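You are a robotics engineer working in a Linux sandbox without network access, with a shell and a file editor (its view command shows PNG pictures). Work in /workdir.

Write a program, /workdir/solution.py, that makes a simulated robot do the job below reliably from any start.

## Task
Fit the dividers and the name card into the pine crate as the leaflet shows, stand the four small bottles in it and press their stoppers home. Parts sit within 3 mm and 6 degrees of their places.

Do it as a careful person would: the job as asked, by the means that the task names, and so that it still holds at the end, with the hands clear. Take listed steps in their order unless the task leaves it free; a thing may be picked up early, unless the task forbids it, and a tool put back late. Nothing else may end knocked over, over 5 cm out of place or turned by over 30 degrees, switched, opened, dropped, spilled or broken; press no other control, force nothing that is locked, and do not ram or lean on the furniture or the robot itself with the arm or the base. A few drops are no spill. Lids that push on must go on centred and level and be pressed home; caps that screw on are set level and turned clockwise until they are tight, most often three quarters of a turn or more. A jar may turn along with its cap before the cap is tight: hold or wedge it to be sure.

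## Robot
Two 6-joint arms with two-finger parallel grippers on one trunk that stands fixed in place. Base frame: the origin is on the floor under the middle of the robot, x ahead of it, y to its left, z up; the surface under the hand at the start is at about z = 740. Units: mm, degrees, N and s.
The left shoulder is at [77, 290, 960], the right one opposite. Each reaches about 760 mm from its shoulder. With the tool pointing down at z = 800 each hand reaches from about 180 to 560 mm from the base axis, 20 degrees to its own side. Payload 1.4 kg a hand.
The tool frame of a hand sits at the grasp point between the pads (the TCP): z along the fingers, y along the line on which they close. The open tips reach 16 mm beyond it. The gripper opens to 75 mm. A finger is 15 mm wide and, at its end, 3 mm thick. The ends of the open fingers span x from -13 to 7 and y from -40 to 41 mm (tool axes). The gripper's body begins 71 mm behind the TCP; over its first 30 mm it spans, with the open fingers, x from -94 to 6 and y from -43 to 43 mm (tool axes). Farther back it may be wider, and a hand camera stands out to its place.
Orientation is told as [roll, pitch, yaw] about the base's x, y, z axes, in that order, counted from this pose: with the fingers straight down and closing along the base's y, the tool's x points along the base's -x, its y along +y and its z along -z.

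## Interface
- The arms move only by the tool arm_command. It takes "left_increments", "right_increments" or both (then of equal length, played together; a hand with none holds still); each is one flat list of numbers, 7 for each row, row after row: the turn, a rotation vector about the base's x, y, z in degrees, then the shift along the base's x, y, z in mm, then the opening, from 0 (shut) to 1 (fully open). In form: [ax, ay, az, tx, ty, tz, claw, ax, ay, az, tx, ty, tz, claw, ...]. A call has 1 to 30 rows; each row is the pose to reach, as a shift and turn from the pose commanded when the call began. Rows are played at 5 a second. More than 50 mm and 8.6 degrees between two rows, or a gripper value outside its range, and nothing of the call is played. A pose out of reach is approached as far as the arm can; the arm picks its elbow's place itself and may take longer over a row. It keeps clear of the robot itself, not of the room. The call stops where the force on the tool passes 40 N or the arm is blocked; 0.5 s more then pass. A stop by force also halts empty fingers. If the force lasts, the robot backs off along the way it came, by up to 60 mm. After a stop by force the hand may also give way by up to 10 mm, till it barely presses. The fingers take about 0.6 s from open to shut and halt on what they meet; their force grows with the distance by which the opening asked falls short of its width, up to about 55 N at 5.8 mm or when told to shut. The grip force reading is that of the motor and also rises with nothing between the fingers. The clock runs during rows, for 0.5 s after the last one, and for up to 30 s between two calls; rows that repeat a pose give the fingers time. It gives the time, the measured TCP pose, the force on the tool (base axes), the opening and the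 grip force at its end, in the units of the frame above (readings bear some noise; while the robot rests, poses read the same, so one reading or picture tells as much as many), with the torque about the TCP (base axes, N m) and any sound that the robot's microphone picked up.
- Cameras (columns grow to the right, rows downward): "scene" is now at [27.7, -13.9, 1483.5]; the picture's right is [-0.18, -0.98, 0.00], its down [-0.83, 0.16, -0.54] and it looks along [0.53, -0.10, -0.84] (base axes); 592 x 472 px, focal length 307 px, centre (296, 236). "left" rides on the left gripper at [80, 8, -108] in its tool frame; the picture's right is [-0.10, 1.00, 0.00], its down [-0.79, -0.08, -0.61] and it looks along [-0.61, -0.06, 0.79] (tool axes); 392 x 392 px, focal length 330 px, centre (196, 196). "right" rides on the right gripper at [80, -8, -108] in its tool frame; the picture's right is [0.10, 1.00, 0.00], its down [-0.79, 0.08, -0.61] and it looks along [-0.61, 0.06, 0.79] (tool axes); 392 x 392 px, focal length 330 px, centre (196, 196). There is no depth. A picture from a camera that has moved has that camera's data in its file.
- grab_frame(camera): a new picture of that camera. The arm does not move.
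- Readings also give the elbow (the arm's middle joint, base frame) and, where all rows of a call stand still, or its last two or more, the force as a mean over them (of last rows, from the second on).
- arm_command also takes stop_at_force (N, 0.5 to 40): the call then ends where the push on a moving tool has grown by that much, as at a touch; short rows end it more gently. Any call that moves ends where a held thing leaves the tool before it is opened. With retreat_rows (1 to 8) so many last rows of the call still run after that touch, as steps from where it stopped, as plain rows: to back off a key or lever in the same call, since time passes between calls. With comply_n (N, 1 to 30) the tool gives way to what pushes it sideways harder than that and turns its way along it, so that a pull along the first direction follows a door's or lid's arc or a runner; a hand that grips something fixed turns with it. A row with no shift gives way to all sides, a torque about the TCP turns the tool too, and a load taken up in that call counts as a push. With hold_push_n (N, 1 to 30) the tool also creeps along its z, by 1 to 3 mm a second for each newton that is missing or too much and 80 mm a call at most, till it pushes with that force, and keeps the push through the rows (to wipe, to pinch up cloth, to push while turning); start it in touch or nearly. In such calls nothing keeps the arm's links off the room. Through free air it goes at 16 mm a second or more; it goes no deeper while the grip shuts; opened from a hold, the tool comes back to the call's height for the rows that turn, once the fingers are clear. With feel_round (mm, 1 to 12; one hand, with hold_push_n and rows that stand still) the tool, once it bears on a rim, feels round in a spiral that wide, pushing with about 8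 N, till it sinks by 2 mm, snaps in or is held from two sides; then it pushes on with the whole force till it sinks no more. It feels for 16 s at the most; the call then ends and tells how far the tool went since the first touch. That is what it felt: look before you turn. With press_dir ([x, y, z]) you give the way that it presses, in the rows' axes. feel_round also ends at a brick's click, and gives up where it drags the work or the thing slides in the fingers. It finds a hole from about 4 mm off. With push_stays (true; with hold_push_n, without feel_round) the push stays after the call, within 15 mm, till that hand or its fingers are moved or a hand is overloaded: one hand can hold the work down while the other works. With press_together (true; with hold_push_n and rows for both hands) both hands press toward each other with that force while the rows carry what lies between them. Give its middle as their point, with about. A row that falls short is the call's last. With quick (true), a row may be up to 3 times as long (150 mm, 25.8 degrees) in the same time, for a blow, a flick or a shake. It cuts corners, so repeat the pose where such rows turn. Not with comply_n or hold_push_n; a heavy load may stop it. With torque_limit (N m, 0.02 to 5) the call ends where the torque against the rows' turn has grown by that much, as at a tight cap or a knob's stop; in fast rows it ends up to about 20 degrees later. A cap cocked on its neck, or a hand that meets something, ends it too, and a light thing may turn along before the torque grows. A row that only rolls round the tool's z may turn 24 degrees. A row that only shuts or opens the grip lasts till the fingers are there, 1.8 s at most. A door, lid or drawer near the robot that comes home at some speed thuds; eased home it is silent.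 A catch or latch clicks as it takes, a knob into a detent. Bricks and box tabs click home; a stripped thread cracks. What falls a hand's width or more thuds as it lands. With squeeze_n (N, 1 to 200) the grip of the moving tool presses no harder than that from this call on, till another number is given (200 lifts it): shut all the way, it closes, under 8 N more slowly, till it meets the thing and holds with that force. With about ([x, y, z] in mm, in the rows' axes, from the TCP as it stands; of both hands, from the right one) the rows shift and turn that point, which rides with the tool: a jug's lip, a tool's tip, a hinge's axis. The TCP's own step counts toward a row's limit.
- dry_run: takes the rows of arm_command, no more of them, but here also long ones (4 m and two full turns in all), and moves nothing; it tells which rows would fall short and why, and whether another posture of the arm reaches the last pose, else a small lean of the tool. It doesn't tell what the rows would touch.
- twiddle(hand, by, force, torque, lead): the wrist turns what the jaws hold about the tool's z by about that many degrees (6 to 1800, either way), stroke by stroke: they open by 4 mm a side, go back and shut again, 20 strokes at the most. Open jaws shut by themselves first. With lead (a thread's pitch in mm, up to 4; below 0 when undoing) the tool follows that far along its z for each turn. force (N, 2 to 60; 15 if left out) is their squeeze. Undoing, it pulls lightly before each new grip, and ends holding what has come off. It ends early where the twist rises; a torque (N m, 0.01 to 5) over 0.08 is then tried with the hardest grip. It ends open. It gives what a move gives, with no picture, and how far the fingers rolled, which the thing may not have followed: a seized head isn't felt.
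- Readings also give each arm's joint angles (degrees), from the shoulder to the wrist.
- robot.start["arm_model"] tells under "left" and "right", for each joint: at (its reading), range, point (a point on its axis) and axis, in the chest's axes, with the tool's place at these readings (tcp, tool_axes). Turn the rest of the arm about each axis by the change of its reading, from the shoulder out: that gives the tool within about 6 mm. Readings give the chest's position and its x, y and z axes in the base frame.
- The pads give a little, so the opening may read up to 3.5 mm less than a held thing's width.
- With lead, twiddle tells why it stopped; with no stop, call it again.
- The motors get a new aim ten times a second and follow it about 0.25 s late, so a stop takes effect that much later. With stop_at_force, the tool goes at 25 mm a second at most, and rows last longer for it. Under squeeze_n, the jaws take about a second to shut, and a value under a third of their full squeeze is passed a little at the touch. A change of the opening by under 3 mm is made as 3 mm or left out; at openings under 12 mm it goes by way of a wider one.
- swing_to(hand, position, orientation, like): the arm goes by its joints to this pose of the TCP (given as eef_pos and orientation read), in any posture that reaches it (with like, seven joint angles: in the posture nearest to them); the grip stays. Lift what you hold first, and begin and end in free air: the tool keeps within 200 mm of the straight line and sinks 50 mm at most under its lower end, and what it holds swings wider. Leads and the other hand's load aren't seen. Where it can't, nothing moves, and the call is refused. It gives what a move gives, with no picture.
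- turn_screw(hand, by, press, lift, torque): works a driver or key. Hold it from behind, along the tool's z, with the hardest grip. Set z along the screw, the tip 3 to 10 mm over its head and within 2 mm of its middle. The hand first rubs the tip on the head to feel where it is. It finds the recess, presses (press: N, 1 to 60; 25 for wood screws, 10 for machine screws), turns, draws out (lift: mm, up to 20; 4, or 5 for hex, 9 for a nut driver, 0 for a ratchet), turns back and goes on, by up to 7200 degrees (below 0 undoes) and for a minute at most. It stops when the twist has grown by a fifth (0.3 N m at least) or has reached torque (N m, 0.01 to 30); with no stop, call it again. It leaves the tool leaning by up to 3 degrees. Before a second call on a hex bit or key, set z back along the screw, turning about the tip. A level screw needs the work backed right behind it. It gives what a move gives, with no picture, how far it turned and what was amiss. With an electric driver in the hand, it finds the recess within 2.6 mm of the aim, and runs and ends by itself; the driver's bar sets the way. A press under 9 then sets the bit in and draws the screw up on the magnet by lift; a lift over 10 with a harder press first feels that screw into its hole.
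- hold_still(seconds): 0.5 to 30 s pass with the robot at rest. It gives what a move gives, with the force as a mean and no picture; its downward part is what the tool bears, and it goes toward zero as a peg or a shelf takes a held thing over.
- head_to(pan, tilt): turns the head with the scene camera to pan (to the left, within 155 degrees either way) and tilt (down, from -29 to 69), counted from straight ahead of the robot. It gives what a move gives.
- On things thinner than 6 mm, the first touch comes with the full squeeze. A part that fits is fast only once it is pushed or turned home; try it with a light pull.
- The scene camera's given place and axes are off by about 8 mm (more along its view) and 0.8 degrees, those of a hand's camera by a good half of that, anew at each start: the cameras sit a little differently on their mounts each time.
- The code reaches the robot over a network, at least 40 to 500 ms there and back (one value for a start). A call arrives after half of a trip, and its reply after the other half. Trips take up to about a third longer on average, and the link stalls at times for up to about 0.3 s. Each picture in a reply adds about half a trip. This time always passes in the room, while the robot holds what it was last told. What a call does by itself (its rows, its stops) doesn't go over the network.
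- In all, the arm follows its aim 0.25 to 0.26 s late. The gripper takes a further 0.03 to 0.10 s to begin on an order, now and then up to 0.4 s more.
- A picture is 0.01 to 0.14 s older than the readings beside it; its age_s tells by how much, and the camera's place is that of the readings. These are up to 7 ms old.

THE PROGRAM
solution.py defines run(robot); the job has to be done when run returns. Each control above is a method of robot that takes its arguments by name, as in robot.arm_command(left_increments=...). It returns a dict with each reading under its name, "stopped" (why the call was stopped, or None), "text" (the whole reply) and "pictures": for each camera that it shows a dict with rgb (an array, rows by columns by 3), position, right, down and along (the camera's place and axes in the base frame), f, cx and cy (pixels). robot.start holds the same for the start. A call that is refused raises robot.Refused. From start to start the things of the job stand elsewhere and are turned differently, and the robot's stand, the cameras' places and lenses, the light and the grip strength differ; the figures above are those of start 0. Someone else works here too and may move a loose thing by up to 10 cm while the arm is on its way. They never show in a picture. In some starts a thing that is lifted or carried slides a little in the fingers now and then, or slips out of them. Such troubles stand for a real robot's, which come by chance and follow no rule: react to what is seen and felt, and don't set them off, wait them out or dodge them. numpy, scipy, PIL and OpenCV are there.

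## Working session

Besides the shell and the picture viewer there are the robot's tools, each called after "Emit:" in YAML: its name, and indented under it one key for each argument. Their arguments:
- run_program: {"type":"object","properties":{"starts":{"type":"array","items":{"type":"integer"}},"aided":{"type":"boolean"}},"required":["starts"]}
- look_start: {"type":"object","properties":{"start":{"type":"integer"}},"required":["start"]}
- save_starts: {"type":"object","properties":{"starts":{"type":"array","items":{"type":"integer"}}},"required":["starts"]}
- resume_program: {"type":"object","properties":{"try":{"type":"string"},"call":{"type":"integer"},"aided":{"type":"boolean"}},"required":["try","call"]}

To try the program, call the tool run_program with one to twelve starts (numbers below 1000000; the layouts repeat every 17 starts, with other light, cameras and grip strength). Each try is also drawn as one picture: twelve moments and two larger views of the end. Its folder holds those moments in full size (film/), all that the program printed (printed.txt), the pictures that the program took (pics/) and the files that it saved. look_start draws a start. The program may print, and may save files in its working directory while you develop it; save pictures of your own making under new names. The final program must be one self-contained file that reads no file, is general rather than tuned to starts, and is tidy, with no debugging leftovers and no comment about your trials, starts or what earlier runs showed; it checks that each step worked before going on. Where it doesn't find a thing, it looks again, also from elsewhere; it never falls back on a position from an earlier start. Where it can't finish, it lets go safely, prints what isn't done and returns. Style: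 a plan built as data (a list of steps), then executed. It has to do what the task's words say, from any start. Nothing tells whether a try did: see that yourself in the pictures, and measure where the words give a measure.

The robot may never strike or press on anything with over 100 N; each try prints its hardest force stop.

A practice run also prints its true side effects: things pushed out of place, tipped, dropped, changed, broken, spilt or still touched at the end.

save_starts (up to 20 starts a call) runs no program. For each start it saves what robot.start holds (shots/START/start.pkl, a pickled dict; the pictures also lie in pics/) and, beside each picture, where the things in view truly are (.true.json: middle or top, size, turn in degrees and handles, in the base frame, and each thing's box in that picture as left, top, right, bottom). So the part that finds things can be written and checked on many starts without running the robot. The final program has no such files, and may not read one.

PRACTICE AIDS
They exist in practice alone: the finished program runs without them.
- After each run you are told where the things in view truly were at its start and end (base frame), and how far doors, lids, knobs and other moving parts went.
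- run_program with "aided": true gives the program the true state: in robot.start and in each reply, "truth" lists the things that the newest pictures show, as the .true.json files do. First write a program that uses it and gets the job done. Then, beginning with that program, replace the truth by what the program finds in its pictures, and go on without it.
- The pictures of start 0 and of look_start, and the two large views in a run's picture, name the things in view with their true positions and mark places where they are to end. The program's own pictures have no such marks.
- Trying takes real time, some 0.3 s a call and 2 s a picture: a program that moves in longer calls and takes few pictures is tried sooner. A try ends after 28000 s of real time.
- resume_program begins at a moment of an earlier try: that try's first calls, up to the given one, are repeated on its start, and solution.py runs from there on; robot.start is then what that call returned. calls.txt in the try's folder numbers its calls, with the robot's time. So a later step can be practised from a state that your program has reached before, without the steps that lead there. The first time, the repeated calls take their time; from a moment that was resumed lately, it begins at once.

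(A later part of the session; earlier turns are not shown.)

```bash
cd /workdir && ls && wc -l src/* && cat src/i_job.py
```

```text
build.py
dev
k0.py
pics
runs
shots
solution.py
src
start0
tab.py
v
   159 src/a_geometry.py
   168 src/b_shapes.py
   167 src/c_arm.py
   204 src/d_vision.py
   164 src/e1_room.py
   183 src/e2_finding.py
   149 src/f_rig.py
   114 src/g_grasps.py
   237 src/h_survey.py
   470 src/i_job.py
    84 src/j_plan.py
  2099 total


# ------------------------------------------------------------------------ handling parts

Seat = namedtuple("Seat", "name shape pose legs")  # pose: in the crate's frame
Leg = namedtuple("Leg", "action point")  # a stage of the way in; point: the part's offset from its seat
# How far (three turns, three shifts) a part may be from where it is thought to be
STANDING_PLAY, RACK_PLAY, LYING_PLAY = (0.7, 0.7, 0.1, 8, 8, 4), (0.7, 2, 1.5, 5, 5, 3), (3, 3, 8, 8, 8, 4)
GRIP_PLAY, SEATED_PLAY = (1.5, 3, 1.5, 3, 0.8, 3), (1, 1, 0.7, 2, 2, 2.5)
FLOOR_PLAY, HOST_PLAY = (0.2, 0.2, 0.1, 2.5, 2.5, 0.2), (0.2, 0.2, 0.1, 0.5, 0.5, 0.2)
TOLERANCE, LEAN_TOLERANCE = 2.6, 5.0  # what the job allows, less the error of measuring
FINE = 1.5  # how near its place a bottle is brought before the job goes on
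FEELING = [(0, 0), (0, 1.2), (0, -1.2), (1.2, 0), (-1.2, 0)]  # sideways offsets tried in turn at an edge
PRESSING = (12, 20, 27, 33)  # rising forces on a stopper


def corners_of(shape):
    """The points of a part that lead the way into its seat."""
    half = shape.solids[0].half
    return np.array([(0, 0, 0)] if shape.solids[0].round else [(0, -half[1], 0), (0, half[1], 0)])


def emptied(arm):
    """Whether the fingers have lost what they held."""
    return arm.opening < 0.3 * arm.held.grasp.grip.width


class Job(Surveyor):
    """Takes the parts and brings them to their seats."""

    def __init__(self, robot):
        super().__init__(robot)
        self.scouted = self.unchanged = False  # the crate's surroundings were searched; nothing was touched since the review

    def occupant(self, seat):
        return next((thing for thing in self.room.things if thing.seat == seat.name), None)

    def host(self, seat):
        """What the seat belongs to: for a stopper the bottle, else the crate."""
        if seat.shape is not STOPPER:
            return self.crate
        return min(self.all_of(BOTTLE), key=lambda thing: norm(place_of(thing.pose) - place_of(self.crate.pose @ seat.pose)))

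    def place(self, seat):
        return self.host(seat).pose @ (shift(z=BOTTLE_HEIGHT - CORK_LENGTH) if seat.shape is STOPPER else seat.pose)

    def offset(self, seat):
        """The way from the seat's part to where it should be."""
        return apply(self.place(seat), [(0, 0, seat.shape.height / 2)])[0] - self.occupant(seat).middle

    def fitted(self, seat):
        """Whether the seat's part was seen to sit right. A bottle is left alone while its stopper is loose."""
        thing = self.occupant(seat)
        if not thing or thing.doubt:
            return False
        if seat.shape is STOPPER:
            return thing.snapped or norm(self.offset(seat)) < 2 * TOLERANCE
        if any(s.seat and not s.snapped and norm((s.middle - thing.middle)[:2]) < 20 for s in self.all_of(STOPPER)):
            return True
        return norm(self.offset(seat)) < TOLERANCE and lean_of(inverse(self.place(seat)) @ thing.pose) < LEAN_TOLERANCE

    def pressed(self, seat):
        return bool(self.occupant(seat)) and self.occupant(seat).snapped

    def reviewed(self, *_):
        return self.unchanged

    def cleared(self):
        return all(self.parked(arm) and not arm.held for arm in self.arms)

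    def cramped(self):
        """The loose stoppers that would be hard to get at beside a crate full of bottles."""
        near = [stopper for stopper in self.loose(STOPPER) if norm(stopper.middle - place_of(self.crate.pose)) < 150]
        self.room.things.append(Thing("bottles", FOUR_BOTTLES, self.crate.pose))
        cramped = [stopper for stopper in near if rate_grips(self.room, stopper, stopper.pose, LIFT, True)[0].max() < AT_EASE + 6]
        self.room.things.pop()
        return cramped

    def stoppers_at_hand(self):
        too_late = any(bottle.seat for bottle in self.all_of(BOTTLE))
        return too_late or (self.scouted or len(self.all_of(STOPPER)) == 4) and not self.cramped()

    def free_stoppers(self):
        """Move those stoppers aside that stand too near the crate."""
        if len(self.all_of(STOPPER)) < 4:
            self.search(STOPPER, within=160)
        self.scouted = True
        for stopper in self.cramped():
            grasp = plan_relay(self.room, stopper, None)
            if np.isfinite(grasp.score):
                say('plan', 'stopper', stopper.middle.round(), 0, grasp.arm.side, 'tilt', round(lean_of(grasp.grip.pose @ spin('x', 180))), 0, 'lean', 0, 'score', round(grasp.score), (place_of(grasp.place).round(), 0))
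                self.take(stopper, grasp, LIFT)
                self.set_down(grasp.arm, grasp.place)

    def fit_part(self, seat):
        """Bring a part to the seat and measure how it sits. One that seems to sit badly gets a second look first."""
        thing = self.occupant(seat)
        if thing:
            self.inspect(seat, self.arms)
            if thing.doubt:
                self.forget(thing)
                raise Trouble(f"the {thing.name} is not in its seat")
        if not thing or seat.shape is not BOTTLE and not self.fitted(seat):
            arm = self.fetch(seat)
            self.insert(arm, seat)
            self.inspect(seat, [arm] if seat.shape is BOTTLE else [])
        allowance = np.zeros(3)
        for _ in range(4):
            if seat.shape is BOTTLE and not self.occupant(seat).doubt and norm(self.offset(seat)) > FINE:
                self.inspect(seat, [self.adjust(seat, self.offset(seat) + allowance)])
                allowance += 0.5 * self.offset(seat)

    def fetch(self, seat):
        """Get a part for the seat into a hand, by way of a free spot if need be. Gives that arm."""
        for arm in self.arms:
            if arm.held:
                self.check_grip(arm)
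                return arm
        for _ in range(6):
            thing, grasp, direct = self.choose(seat)
            self.take(thing, grasp, seat.legs[0].point[2] + 8 if thing.seat else LIFT)
            self.survey(self.overview(), BOTTLE)
            if direct:
                return grasp.arm
            self.set_down(grasp.arm, grasp.place)
        raise Trouble("no part came within reach")

    def choose(self, seat):
        """The thing to move next for this seat, its grasp, and whether that leads to the seat itself."""
        room, shape = self.room, seat.shape
        if shape is BOTTLE and len(self.all_of(shape)) < 4 or shape is STOPPER and not (self.loose(shape) or self.occupant(seat)):
            self.search(shape, 4 if shape is BOTTLE else len(self.all_of(shape)) + 1)
        front = place_of(self.crate.pose) - 130 * X
        things = [self.occupant(seat)] if self.occupant(seat) else self.loose(shape)
        options = []
        for thing in sorted(things, key=lambda thing: 10 * lean_of(thing.pose) + norm(place_of(thing.pose) - front)):
            rise = seat.legs[0].point[2] + 10
            source = rate_grips(room, thing, thing.pose, rise if thing.seat else LIFT, not thing.seat)
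            target = rate_grips(room, thing, self.place(seat), rise, False)
            grasp = best_grasp(room, thing, source, target, True)
            options.append((grasp.score + 10 + 10 * thing.moves, thing, grasp, True, target))
            if grasp.score > AT_EASE:
                break
        if options and grasp.score <= AT_EASE:
            for _, thing, _, _, target in [option for option in options if shape in NAMES and not option[1].seat]:
                relay = plan_relay(room, thing, target)
                options.append((relay.score, thing, relay, False, None))
            for bottle in self.loose(BOTTLE):
                if shape not in NAMES and norm(bottle.middle - place_of(self.place(seat))) < 190 and not bottle.moves:
                    relay = plan_relay(room, bottle, None)
                    options.append((min(relay.score, AT_EASE) - norm(bottle.middle - front) / 100, bottle, relay, False, None))
        score, thing, grasp, direct, _ = max(options, key=lambda option: option[0], default=(-np.inf, *[None] * 4))
        if not np.isfinite(score):
            for thing in self.loose(shape):
                self.forget(thing)
            raise Trouble("found no part that could be brought there")
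        say('plan', thing.name, thing.middle.round(), round(lean_of(thing.pose)), grasp.arm.side, 'tilt', round(lean_of(grasp.grip.pose @ spin('x', 180))), place_of(inverse(grasp.grip.pose)).round(), 'lean', round(lean_of(grasp.pick)), 'score', round(grasp.score), 'direct' if direct else (place_of(grasp.place).round(), round(lean_of(grasp.place))))
        return thing, grasp, direct

    def take(self, thing, grasp, lift):
        """Close in on the part under the eye of the hand's camera, grip it and lift it."""
        arm, grip = grasp.arm, grasp.grip
        relation = inverse(thing.pose) @ grasp.pick @ inverse(grip.pose)
        play = RACK_PLAY if thing.shape not in NAMES else LYING_PLAY if 45 < lean_of(thing.pose) < 135 else STANDING_PLAY
        arm.nudge = np.eye(4)

        def station(back):
            return within_reach(arm, thing.pose @ relation @ shift(z=-back))

        self.set_fingers(arm, grip.opening)
        self.travel(arm, *arm.solve(np.array([station(STANDOFF), station(0), shift(z=lift) @ station(0)])))
        views = []
        for reach, back in ((14, 22), (4, 0)):
            views.append(self.view(arm))
            self.confirm(thing, views, reach)
            self.settle(arm, station(back), within=1.2 + back / 5, shake=1)
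        self.set_fingers(arm, 0, rows=8, squeeze=FULL_SQUEEZE if thing.shape in NAMES else LIGHT_SQUEEZE)
        say('closed', arm.opening, 'lag', self.lag(arm), 'off', difference(inverse(arm.tool()) @ thing.pose, inverse(relation)))
        if not 0.3 * grip.width < arm.opening < grip.width + 6:
            raise Trouble(f"the fingers missed the {thing.name}")
        thing.grasp, thing.moves, thing.doubt = grasp._replace(pick=thing.pose @ relation @ grip.pose), thing.moves + 1, 1
        thing.origin, self.unchanged = thing.origin if thing.seat else thing.pose, False
        arm.held, arm.grip = thing, grip.pose.copy()
        arm.grip[:3, 3] += (place_of(inverse(arm.tool()) @ thing.pose) - place_of(inverse(relation))) * (1, 0, 1)
        arm.weight = BOTTLE_WEIGHT * (thing.shape is BOTTLE)
        self.glide(arm, [within_reach(arm, shift(z=lift) @ arm.tool(arm.goal))], pitch=3, shake=1, calm=0.7)
        say('lifted', arm.opening, self.lag(arm))
        if self.lag(arm)[2] < -13:
            self.lower(arm)
            raise Trouble(f"the {thing.name} is stuck")
        self.set_fingers(arm, 0)
        self.check_grip(arm)

    def confirm(self, thing, views, reach):
        """Measure the part that a hand closes in on; give it up if it should show and does not."""
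        view, screens = views[-1], self.room.solids([thing])
        play = RACK_PLAY if thing.shape not in NAMES else LYING_PLAY if 45 < lean_of(thing.pose) < 135 else STANDING_PLAY
        found = self.gauge(views, {thing: play}, reach, by_crate=False)
        TRUTH(self, thing)
        if thing.shape is STOPPER:
            if Solids(screens).hide(place_of(view.pose), thing.middle[None])[0]:
                return
            found = found and weigh_stopper(view, view.arm.tint, thing.pose, 2, screens).score > 0.35
        if found:
            return
        thing.doubt = 4
        if not thing.seat:
            self.forget(thing)
        if thing.shape is STOPPER:
            self.survey(view, STOPPER)
        raise Trouble(f"the {thing.name} is not where it was seen")

    def check_grip(self, arm):
        """Make sure that the hand has its part, and see how it holds it."""
        if emptied(arm):
            raise Trouble(f"the {arm.held.name} slipped out")
        self.gauge([self.view(arm)], {arm.held: GRIP_PLAY}, 6, by_crate=False)
        TRUTH(self, arm.held)

    def forget(self, thing):
        """Give up a part that is not at its place. Bottles and stoppers are searched for; a plate may be in its rack."""
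        self.lost.append(thing.middle)
        thing.seat, thing.pose = None, thing.origin
        if thing.shape in NAMES:
            self.room.things.remove(thing)

    def insert(self, arm, seat):
        """Carry the held part over its seat and lead it in along the seat's legs, while the other hand watches."""
        thing, host, observer = arm.held, self.host(seat), self.room.other(arm)
        relation = inverse(host.pose) @ thing.grasp.place
        hover = np.add(seat.legs[0].point, 10 * UP)

        def goal(point):
            return host.pose @ shift(*point) @ relation

        thing.seat = None
        self.travel(arm, arm.solve(goal(hover) @ inverse(arm.grip)))
        thing.seat, self.heard, eyes = seat.name, "", []
        tool = goal((0, 0, 0)) @ inverse(arm.grip)
        arm.claim = list(arm.solve(np.array([tool, tool @ shift(z=-STANDOFF)])))
        for tries_left in (2, 1, 0):
            self.watch(observer, seat, arm.tool() @ arm.grip, eyes + [place_of(arm.tool() @ arm.mount)])
            eyes.append(place_of(observer.tool() @ observer.mount))
            try:
                self.measure(arm, seat, steady=False)
                for leg in seat.legs:
                    leg.action(self, arm, seat, functools.partial(goal, leg.point))
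                break
            except Trouble as trouble:
                say('RETRY', trouble)
                if emptied(arm):
                    raise
                rise = place_of(goal(hover))[2] - place_of(arm.tool(arm.goal) @ arm.grip)[2]
                self.glide(arm, [within_reach(arm, shift(z=rise) @ arm.tool(arm.goal))], pitch=5, shake=1)
                if not tries_left:
                    thing.seat = None
                    raise
        self.release(arm)
        thing.snapped, arm.claim = "snap" in self.heard, []

    def adjust(self, seat, correction):
        """Lift a bottle just off the floor and set it down again, shifted by this much. Gives the arm."""
        thing = self.occupant(seat)
        source = rate_grips(self.room, thing, thing.pose, LIFT, True)
        grasp = best_grasp(self.room, thing, source, source, True)
        if not np.isfinite(grasp.score):
            raise Trouble(f"the {seat.name} is out of reach")
        say('adjust', self.offset(seat), grasp.arm.side, 'tilt', round(lean_of(grasp.grip.pose @ spin('x', 180))))
        arm = grasp.arm
        self.take(thing, grasp, 8)
        tool = shift(*correction[:2]) @ thing.grasp.pick @ inverse(arm.grip)
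        self.settle(arm, shift(z=5) @ tool, place_of(arm.grip), within=0.7)
        say('hover', self.lag(arm, place_of(arm.grip)), 'trim', arm.trim)
        self.land(arm, seat, lambda: shift(z=-1) @ tool @ arm.grip)
        self.release(arm)
        return arm

    def watch(self, arm, seat, pose, eyes):
        """Bring a hand's camera to where it sees the seat and the part at this pose."""
        host = self.host(seat)
        marks = [(0, 0, 191), (0, 0, 170), (0, 0, 140), (0, 0, 110)] * 2 if seat.shape is STOPPER else RIM_POINTS
        points = np.r_[landmarks(seat.shape, pose), apply(host.pose, marks)]
        distances = {BOTTLE: (270, 380), STOPPER: (210, 320)}.get(seat.shape, (220, 330))
        self.look_at(arm, points, distances, [host, self.occupant(seat)], eyes, 25 if seat.shape is STOPPER else 38)

    def look(self, seat):
        """Pictures of a seat from both hands, and for a bottle from the head too."""
        return [self.view(arm) for arm in self.arms] + ([self.overview()] if seat.shape is BOTTLE else [])

    def measure(self, arm, seat, steady):
        """Measure the held part against its seat."""
        subjects = {arm.held: GRIP_PLAY, **({self.host(seat): HOST_PLAY} if seat.shape is STOPPER else {})}
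        views = self.look(seat)
        if not self.gauge(views, subjects, 5 if steady else 9, steady=steady):
            self.find_in_hand(arm, next(view for view in views if view.arm is not arm))
            if not self.gauge(views, subjects, 9):
                raise Trouble(f"the {arm.held.name} could not be made out")
        TRUTH(self, arm.held)

    def find_in_hand(self, arm, view):
        """Look from the side for a part that has swung or slid far in the fingers."""
        tool, screens, tried = arm.tool(), self.room.solids() + self.room.fixtures(), []
        for swing, across, along in itertools.product(range(-30, 31, 15), (0, -9, 9), (0, 9, 18)):
            grip = spin("y", swing) @ shift(across, 0, along) @ arm.grip
            term = Term(view, arm.held.shape, lambda x: (view.pose, tool @ motion(x) @ grip), screens)
            result = fit([term], (1, 6, 1, 6, 2, 6), 8)
            tried.append((result.count[0] * (result.support[0] > 0.6), motion(result.x) @ grip))
        count, grip = max(tried, key=lambda entry: entry[0])
        say('find in hand', count, difference(grip, arm.grip))
        if count > 30:
            arm.grip = grip

    def aim(self, arm, seat, goal):
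        """Bring the held part to its goal in free air, correcting by the cameras."""
        pivot, corners = place_of(arm.grip), corners_of(seat.shape)
        for _ in range(4):
            self.settle(arm, goal() @ inverse(arm.grip), pivot)
            self.measure(arm, seat, steady=True)
            off = apply(inverse(goal()) @ arm.tool() @ arm.grip, corners) - corners
            say('aim', off.round(1).tolist(), 'lag', self.lag(arm, pivot), 'trim', arm.trim)
            if norm(off[:, :2]).max() < 1.0:
                return

    def pass_edge(self, arm, seat, goal):
        """Lower the held part past an edge. Where it catches, it is raised and tried a little to the side."""
        pivot, raised = place_of(arm.grip), []
        for sideways in FEELING:
            tool = goal() @ shift(*sideways) @ inverse(arm.grip)
            self.glide(arm, [*(step @ tool for step in raised), tool], pitch=2.5, shake=1, calm=0.7, pivot=pivot)
            say('pass', 'lag', self.lag(arm, pivot), sideways)
            if self.lag(arm, pivot)[2] < 4.3:
                return
            raised = [shift(z=self.lag(arm, pivot)[2] + 4)]
        raise Trouble(f"the {seat.name} caught on an edge")

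    def land(self, arm, seat, goal):
        """Lower the held part until it rests."""
        self.glide(arm, [goal() @ inverse(arm.grip)], pitch=2.5, shake=1, calm=0.7, pivot=place_of(arm.grip))
        say('land', 'lag', self.lag(arm, place_of(arm.grip)))

    def release(self, arm):
        """Let the ground take the weight, open the fingers and back off."""
        thing = arm.held
        if arm.weight:
            arm.weight, arm.trim = 0.0, np.zeros(3)
            self.glide(arm, [arm.tool(arm.goal)], calm=0.5, pivot=place_of(arm.grip))
        say('release', 'lag', self.lag(arm, place_of(arm.grip)))
        thing.pose, thing.doubt, arm.held = arm.tool() @ arm.grip, 1 if thing.seat else 4, None
        if thing.shape is BOTTLE and thing.seat:
            thing.pose = shift(*place_of(thing.pose)[:2], BOARD_Z + FLOOR_Z)
        elif thing.shape in NAMES and not thing.seat:
            thing.pose = at_rest(self.room, thing.shape, thing.pose)
        arm.goal, arm.trim = arm.angles, np.zeros(3)
        self.play(arm, [arm.goal] * 2)
        self.set_fingers(arm, thing.grasp.grip.opening)
        self.glide(arm, [within_reach(arm, arm.tool(arm.goal) @ shift(z=-STANDOFF))], pitch=7, shake=1)

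    def inspect(self, seat, movers):
        """Measure how the part sits, after these hands have gone to new viewpoints. Results that agree are averaged."""
        thing = self.occupant(seat)
        subjects = {thing: SEATED_PLAY, self.host(seat): HOST_PLAY} if seat.shape is STOPPER else {thing: SEATED_PLAY}
        subjects.update({bottle: FLOOR_PLAY for bottle in self.all_of(BOTTLE) if bottle.seat and seat.shape is BOTTLE})
        earlier = {part: part.pose for part in subjects if not part.doubt}
        for mover in movers:
            self.watch(mover, seat, thing.pose, [place_of(arm.tool() @ arm.mount) for arm in self.arms])
        if self.gauge(self.look(seat), subjects, 7):
            thing.doubt = 0
        for part, pose in earlier.items():
            if norm(place_of(part.pose) - place_of(pose)) < 2:
                part.pose = between(pose, part.pose, 2)[0]
        TRUTH(self, *subjects)

    def review(self, seat):
        """Measure the bottles once more, now that their stoppers have been pressed."""
        self.inspect(seat, self.arms)
        self.unchanged = True

    def press(self, seat):
        """Push a stopper down with the shut finger tips until it snaps home."""
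        thing = self.occupant(seat)
        arm, tool = thing.grasp.arm, thing.grasp.place @ inverse(thing.grasp.grip.pose)
        if norm(place_of(arm.tool()) - thing.middle) > STANDOFF + 45:
            self.travel(arm, arm.solve(tool @ shift(z=-STANDOFF)))
            self.gauge([self.view(arm)], {thing: STANDING_PLAY}, 8, by_crate=False)
        tip = (5 if tool[2, 0] < 0 else -5, 0, 16)
        tool = shift(*(apply(thing.pose, [(0, 0, STOPPER_HEIGHT)]) - apply(tool, [tip]))[0]) @ tool
        self.set_fingers(arm, 0)
        self.glide(arm, [shift(z=10) @ tool, shift(z=4) @ tool], shake=1, calm=1, pivot=tip)
        self.glide(arm, [shift(z=-1) @ tool], pitch=2, shake=1)
        self.heard, force, give = "", 0.0, yielding(arm, arm.goal, tip)
        for limit in PRESSING:
            self.play(arm, arm.goal + np.outer([*np.linspace(force, limit, 6), limit], give))
            say('press', limit, 'lag', self.lag(arm, tip), repr(self.heard))
            force, thing.snapped = limit, "snap" in self.heard
            if thing.snapped:
                break
        self.play(arm, arm.goal + np.outer([*np.linspace(force, 0, 6), 0], give))
        self.back_off(arm)

    def back_off(self, arm):
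        """Take the hand away from what is under it: upward, or else backward."""
        tool = arm.tool(arm.goal)
        for way in (UP, unit(UP - tool[:3, 2]), -tool[:3, 2]):
            if joint_room(arm.solve(shift(*45 * way) @ tool)) > 0:
                return self.glide(arm, [shift(*45 * way) @ tool], pitch=6)

    def lower(self, arm):
        """Let the held part down until it meets something, and let go of it."""
        pivot = place_of(arm.grip)
        while self.lag(arm, pivot)[2] < 3:
            step = max(3, -self.lag(arm, pivot)[2])
            self.glide(arm, [shift(z=-step) @ arm.tool(arm.goal)], pitch=3, shake=1, calm=0.7, pivot=pivot)
            say('down', 'lag', self.lag(arm, pivot))
        self.release(arm)

    def set_down(self, arm, pose):
        """Put the held part down at this pose."""
        arm.nudge, arm.held.seat = np.eye(4), None
        self.travel(arm, arm.solve(shift(z=LIFT) @ pose @ inverse(arm.grip)))
        self.check_grip(arm)
        self.settle(arm, shift(z=6) @ pose @ inverse(arm.grip), place_of(arm.grip), within=2.5, shake=1)
        self.lower(arm)

    def put_away(self, arm):
        """Set the held part down where it came from, or at a free spot."""
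        thing, row = arm.held, self.arms.index(arm)
        rests = [thing.origin] * (thing.shape in NAMES) + [shift(*spot) for spot in free_spots(self.room, thing, 8)]
        scores, poses = max((rate_grips(self.room, thing, rest, LIFT, False, [thing.grasp.grip]) for rest in rests),
                            key=lambda rated: rated[0][row, 0])
        if not np.isfinite(scores[row, 0]):
            raise Trouble(f"no place to put the {thing.name} down")
        self.set_down(arm, poses[row, 0])

    def recover(self):
        """Put down what is held, bring the hands into the clear, and look at the table anew. A plate stays in the hand."""
        for arm in self.arms:
            thing, arm.claim = arm.held, []
            if thing and emptied(arm):
                thing.pose = thing.grasp.place if thing.seat else arm.tool() @ arm.grip
                arm.held, arm.weight = None, 0.0
                if not thing.seat:
                    self.forget(thing)
            if arm.held and thing.seat:
                self.lower(arm)
            elif arm.held and thing.shape in NAMES:
                self.put_away(arm)
            elif not arm.held and self.crate and self.room.clearance(arm, arm.angles, alone=True)[0] < 20:
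                if not arm.claw:
                    self.set_fingers(arm, min(WIDEST, arm.opening + 20))
                self.back_off(arm)
        self.clear()
        if self.crate:
            self.survey(self.overview(), BOTTLE, STOPPER)
            for bottle, seat in itertools.product(self.loose(BOTTLE), BOTTLE_SEATS):
                if not self.occupant(seat) and lean_of(bottle.pose) < 15 and norm((bottle.middle - place_of(self.place(seat)))[:2]) < 15:
                    bottle.seat, bottle.pose = seat.name, self.place(seat)

    def let_go(self):
        """Empty the hands: at a free spot, or else right where they are."""
        for arm in self.arms:
            if arm.held:
                with contextlib.suppress(Trouble):
                    self.put_away(arm)
            if arm.held:
                self.lower(arm)

    def clear(self):
        for arm in self.arms:
            if not arm.held:
                self.park(arm)
```

```bash
cd /workdir && cat src/f_rig.py
```

```text
# ---------------------------------------------------------------------- moving, looking

FRICTION = np.array([0.28, 0.5, 0.5, 0.42, 0.42, 0.35])  # degrees by which each joint may trail its command
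FADING = np.array([2.1, -1.85, 1.6, -1.35, 1.1, -0.9, 0.7, -0.5, 0.3, 0])
PARKED = np.array([55.0, 0, -10, 80, 0, 0])
BOTTLE_WEIGHT, BOTTLE_BALANCE = 3.55, (0, 0, 70)
FULL_SQUEEZE, LIGHT_SQUEEZE = 200, 12


class Rig:
    """The robot's motions and pictures."""

    def __init__(self, robot):
        self.robot = robot
        self.arms = [Arm(side, robot.start) for side in ("left", "right")]
        self.room = Room(self.arms)
        self.head_error = np.eye(4)
        self.heard = ""

    def command(self, control, **arguments):
        try:
            reply = getattr(self.robot, control)(**arguments)
        except self.robot.Refused as refusal:
            raise Trouble(f"{control} was refused: {refusal}")
        if "left_eef_pos" in reply:
            for arm in self.arms:
                arm.read(reply)
        self.heard += str(reply.get("heard") or "")
        return reply

    def play(self, arm, angles, **options):
        """Command the arm through these postures, one a row."""
        rows, last = [], arm.aim
        for pose in joint_frames(arm.base, np.clip(np.atleast_2d(angles), *(LIMITS + [[0.1], [-0.1]])))[6]:
            step = difference(pose, last)
            rows += list(between(last, pose, int(max(norm(step[:3]) / 8, norm(step[3:]) / 45)) + 1))
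            last = pose
        for chunk in np.array_split(np.array(rows), (len(rows) - 1) // 30 + 1):
            increments = np.c_[difference(chunk, arm.aim), np.full(len(chunk), arm.claw)]
            reply = self.command("arm_command", **{arm.side + "_increments": increments.ravel().tolist()}, **options)
            arm.aim = chunk[-1]
            hindrance = reply["stopped"] or next((reply[key] for key in reply if "out of reach" in key), None)
            if hindrance:
                arm.aim, arm.goal, arm.astray = joint_frames(arm.base, self.lead(arm, arm.angles))[6], arm.angles, True
                raise Trouble(f"the {arm.side} arm was stopped: {hindrance}")

    def lead(self, arm, angles):
        """The command at which the arm, with its load, comes to rest at these angles."""
        return angles - arm.weight * yielding(arm, angles, apply(arm.grip, [BOTTLE_BALANCE])[0]) if arm.weight else angles

    def follow(self, arm, path, pitch=34.0):
        rows = []
        for a, b in zip(path, path[1:]):
            rows += [*along_path(a, b, pitch), b]
        self.play(arm, self.lead(arm, np.array(rows + [path[-1]])))
        arm.goal, arm.trim = path[-1], np.zeros(3)

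    def travel(self, arm, goal, *onward):
        """Take the arm to a posture by a free way. The other arm makes room if it must, also for the onward postures."""
        if joint_room(goal) < 0:
            raise Trouble(f"out of the {arm.side} arm's reach")
        other, postures = self.room.other(arm), np.array([goal, *onward])
        crowded = self.room.spacing(arm, *arm.balls(postures[joint_room(postures) >= 0], arm.opening)).min() < 15
        path = None if crowded and not self.parked(other) else self.room.route(arm, goal)
        if path is None and not self.parked(other):
            self.park(other)
            path = self.room.route(arm, goal)
        if path is None:
            raise Trouble(f"no free way for the {arm.side} arm")
        self.follow(arm, path)

    def parked(self, arm):
        return sweep(arm.angles, PARKED * (arm.sign, 1, 1, 1, 1, 1)) < 40

    def park(self, arm):
        if not self.parked(arm):
            path = self.room.route(arm, PARKED * (arm.sign, 1, 1, 1, 1, 1))
            if path is None:
                raise Trouble(f"no free way out for the {arm.side} arm")
            self.follow(arm, path)
        if arm.astray and not arm.held:
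            self.glide(arm, [arm.tool()], calm=1)
            arm.aim, arm.goal, arm.astray = arm.reading, arm.angles, False

    def glide(self, arm, tools, pitch=8.0, shake=0.0, calm=0.0, pivot=(0, 0, 0)):
        """Move the tool along straight lines through these poses, pitch mm a row.

        A dither frees the joints from their friction: shake is its strength on the way, and calm
        that with which it begins to fade at the end. It leaves the pivot (tool frame) nearly still.
        """
        last, rows = arm.tool(arm.goal), []
        for tool in tools:
            step = difference(tool, last)
            rows += list(between(last, tool, int(max(norm(step[3:]), 4 * norm(step[:3])) / pitch) + 1))
            last = tool
        angles, goal = arm.solve(shift(*arm.trim) @ rows), arm.solve(last)
        if joint_room(np.r_[angles, [goal]]).min() < -1:
            raise Trouble(f"out of the {arm.side} arm's reach")
        fading = FADING[abs(FADING) <= 2.1 * calm]
        dither = np.r_[-1.6 * shake * (-1.0) ** np.arange(len(angles))[::-1] * np.sign(fading[0] + 1e-9), fading]
        angles = np.r_[angles, [angles[-1]] * len(fading)]
        self.play(arm, self.lead(arm, angles) + np.outer(dither, quiet_dither(arm, angles[-1], pivot)))
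        arm.goal = goal

    def settle(self, arm, tool, pivot=(0, 0, 0), within=0.9, shake=0.0):
        """Bring the tool to this pose in free air, trimming the command until the pivot rests there."""
        for _ in range(4):
            self.glide(arm, [tool], pitch=5, shake=shake, calm=1, pivot=pivot)
            lag = self.lag(arm, pivot)
            arm.trim = np.clip(arm.trim - 0.5 * lag, -5, 5)
            if norm(lag * (1, 1, 0.3)) < within:
                return

    def lag(self, arm, point=(0, 0, 0)):
        """How far a point of the hand is from where it was sent."""
        return (apply(arm.tool(), [point]) - apply(arm.tool(arm.goal), [point]))[0]

    def set_fingers(self, arm, opening, rows=4, squeeze=FULL_SQUEEZE):
        if (arm.claw, arm.squeeze) != (opening / WIDEST, squeeze):
            arm.claw, arm.squeeze = opening / WIDEST, squeeze
            self.play(arm, [joint_angles(arm.base, arm.aim)] * rows, squeeze_n=squeeze)

    def view(self, arm):
        """A new picture from a hand's camera."""
        picture = self.command("grab_frame", camera=arm.side)["pictures"][arm.side]
        other = self.room.other(arm)
        view = View(picture, arm.tool() @ arm.mount, other.balls(other.angles, other.opening), arm)
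        view.mask_fingers()
        return view

    def overview(self):
        """A new picture from the head's camera."""
        picture = self.command("grab_frame", camera="scene")["pictures"]["scene"]
        centres, radii = map(np.concatenate, zip(*(arm.balls(arm.angles, arm.opening) for arm in self.arms)))
        return View(picture, camera_pose(picture) @ self.head_error, (centres, radii + 8))


def yielding(arm, angles, point):
    """Degrees by which the joints give way to one newton that pulls down on a point of the hand."""
    return weight_torques(joint_frames(arm.base, angles), [(6, point, 1.0)]) / STIFFNESS


def quiet_dither(arm, angles, pivot):
    """The pattern of joint steps, each as large as its friction, that moves the pivot least."""
    patterns = np.array(list(itertools.product((1,), *[(1, -1)] * 5))) * FRICTION
    points = apply(joint_frames(arm.base, np.r_[[angles], angles + patterns])[6], [pivot])[:, 0]
    return patterns[np.argmin(norm(points[1:] - points[0]))]
```

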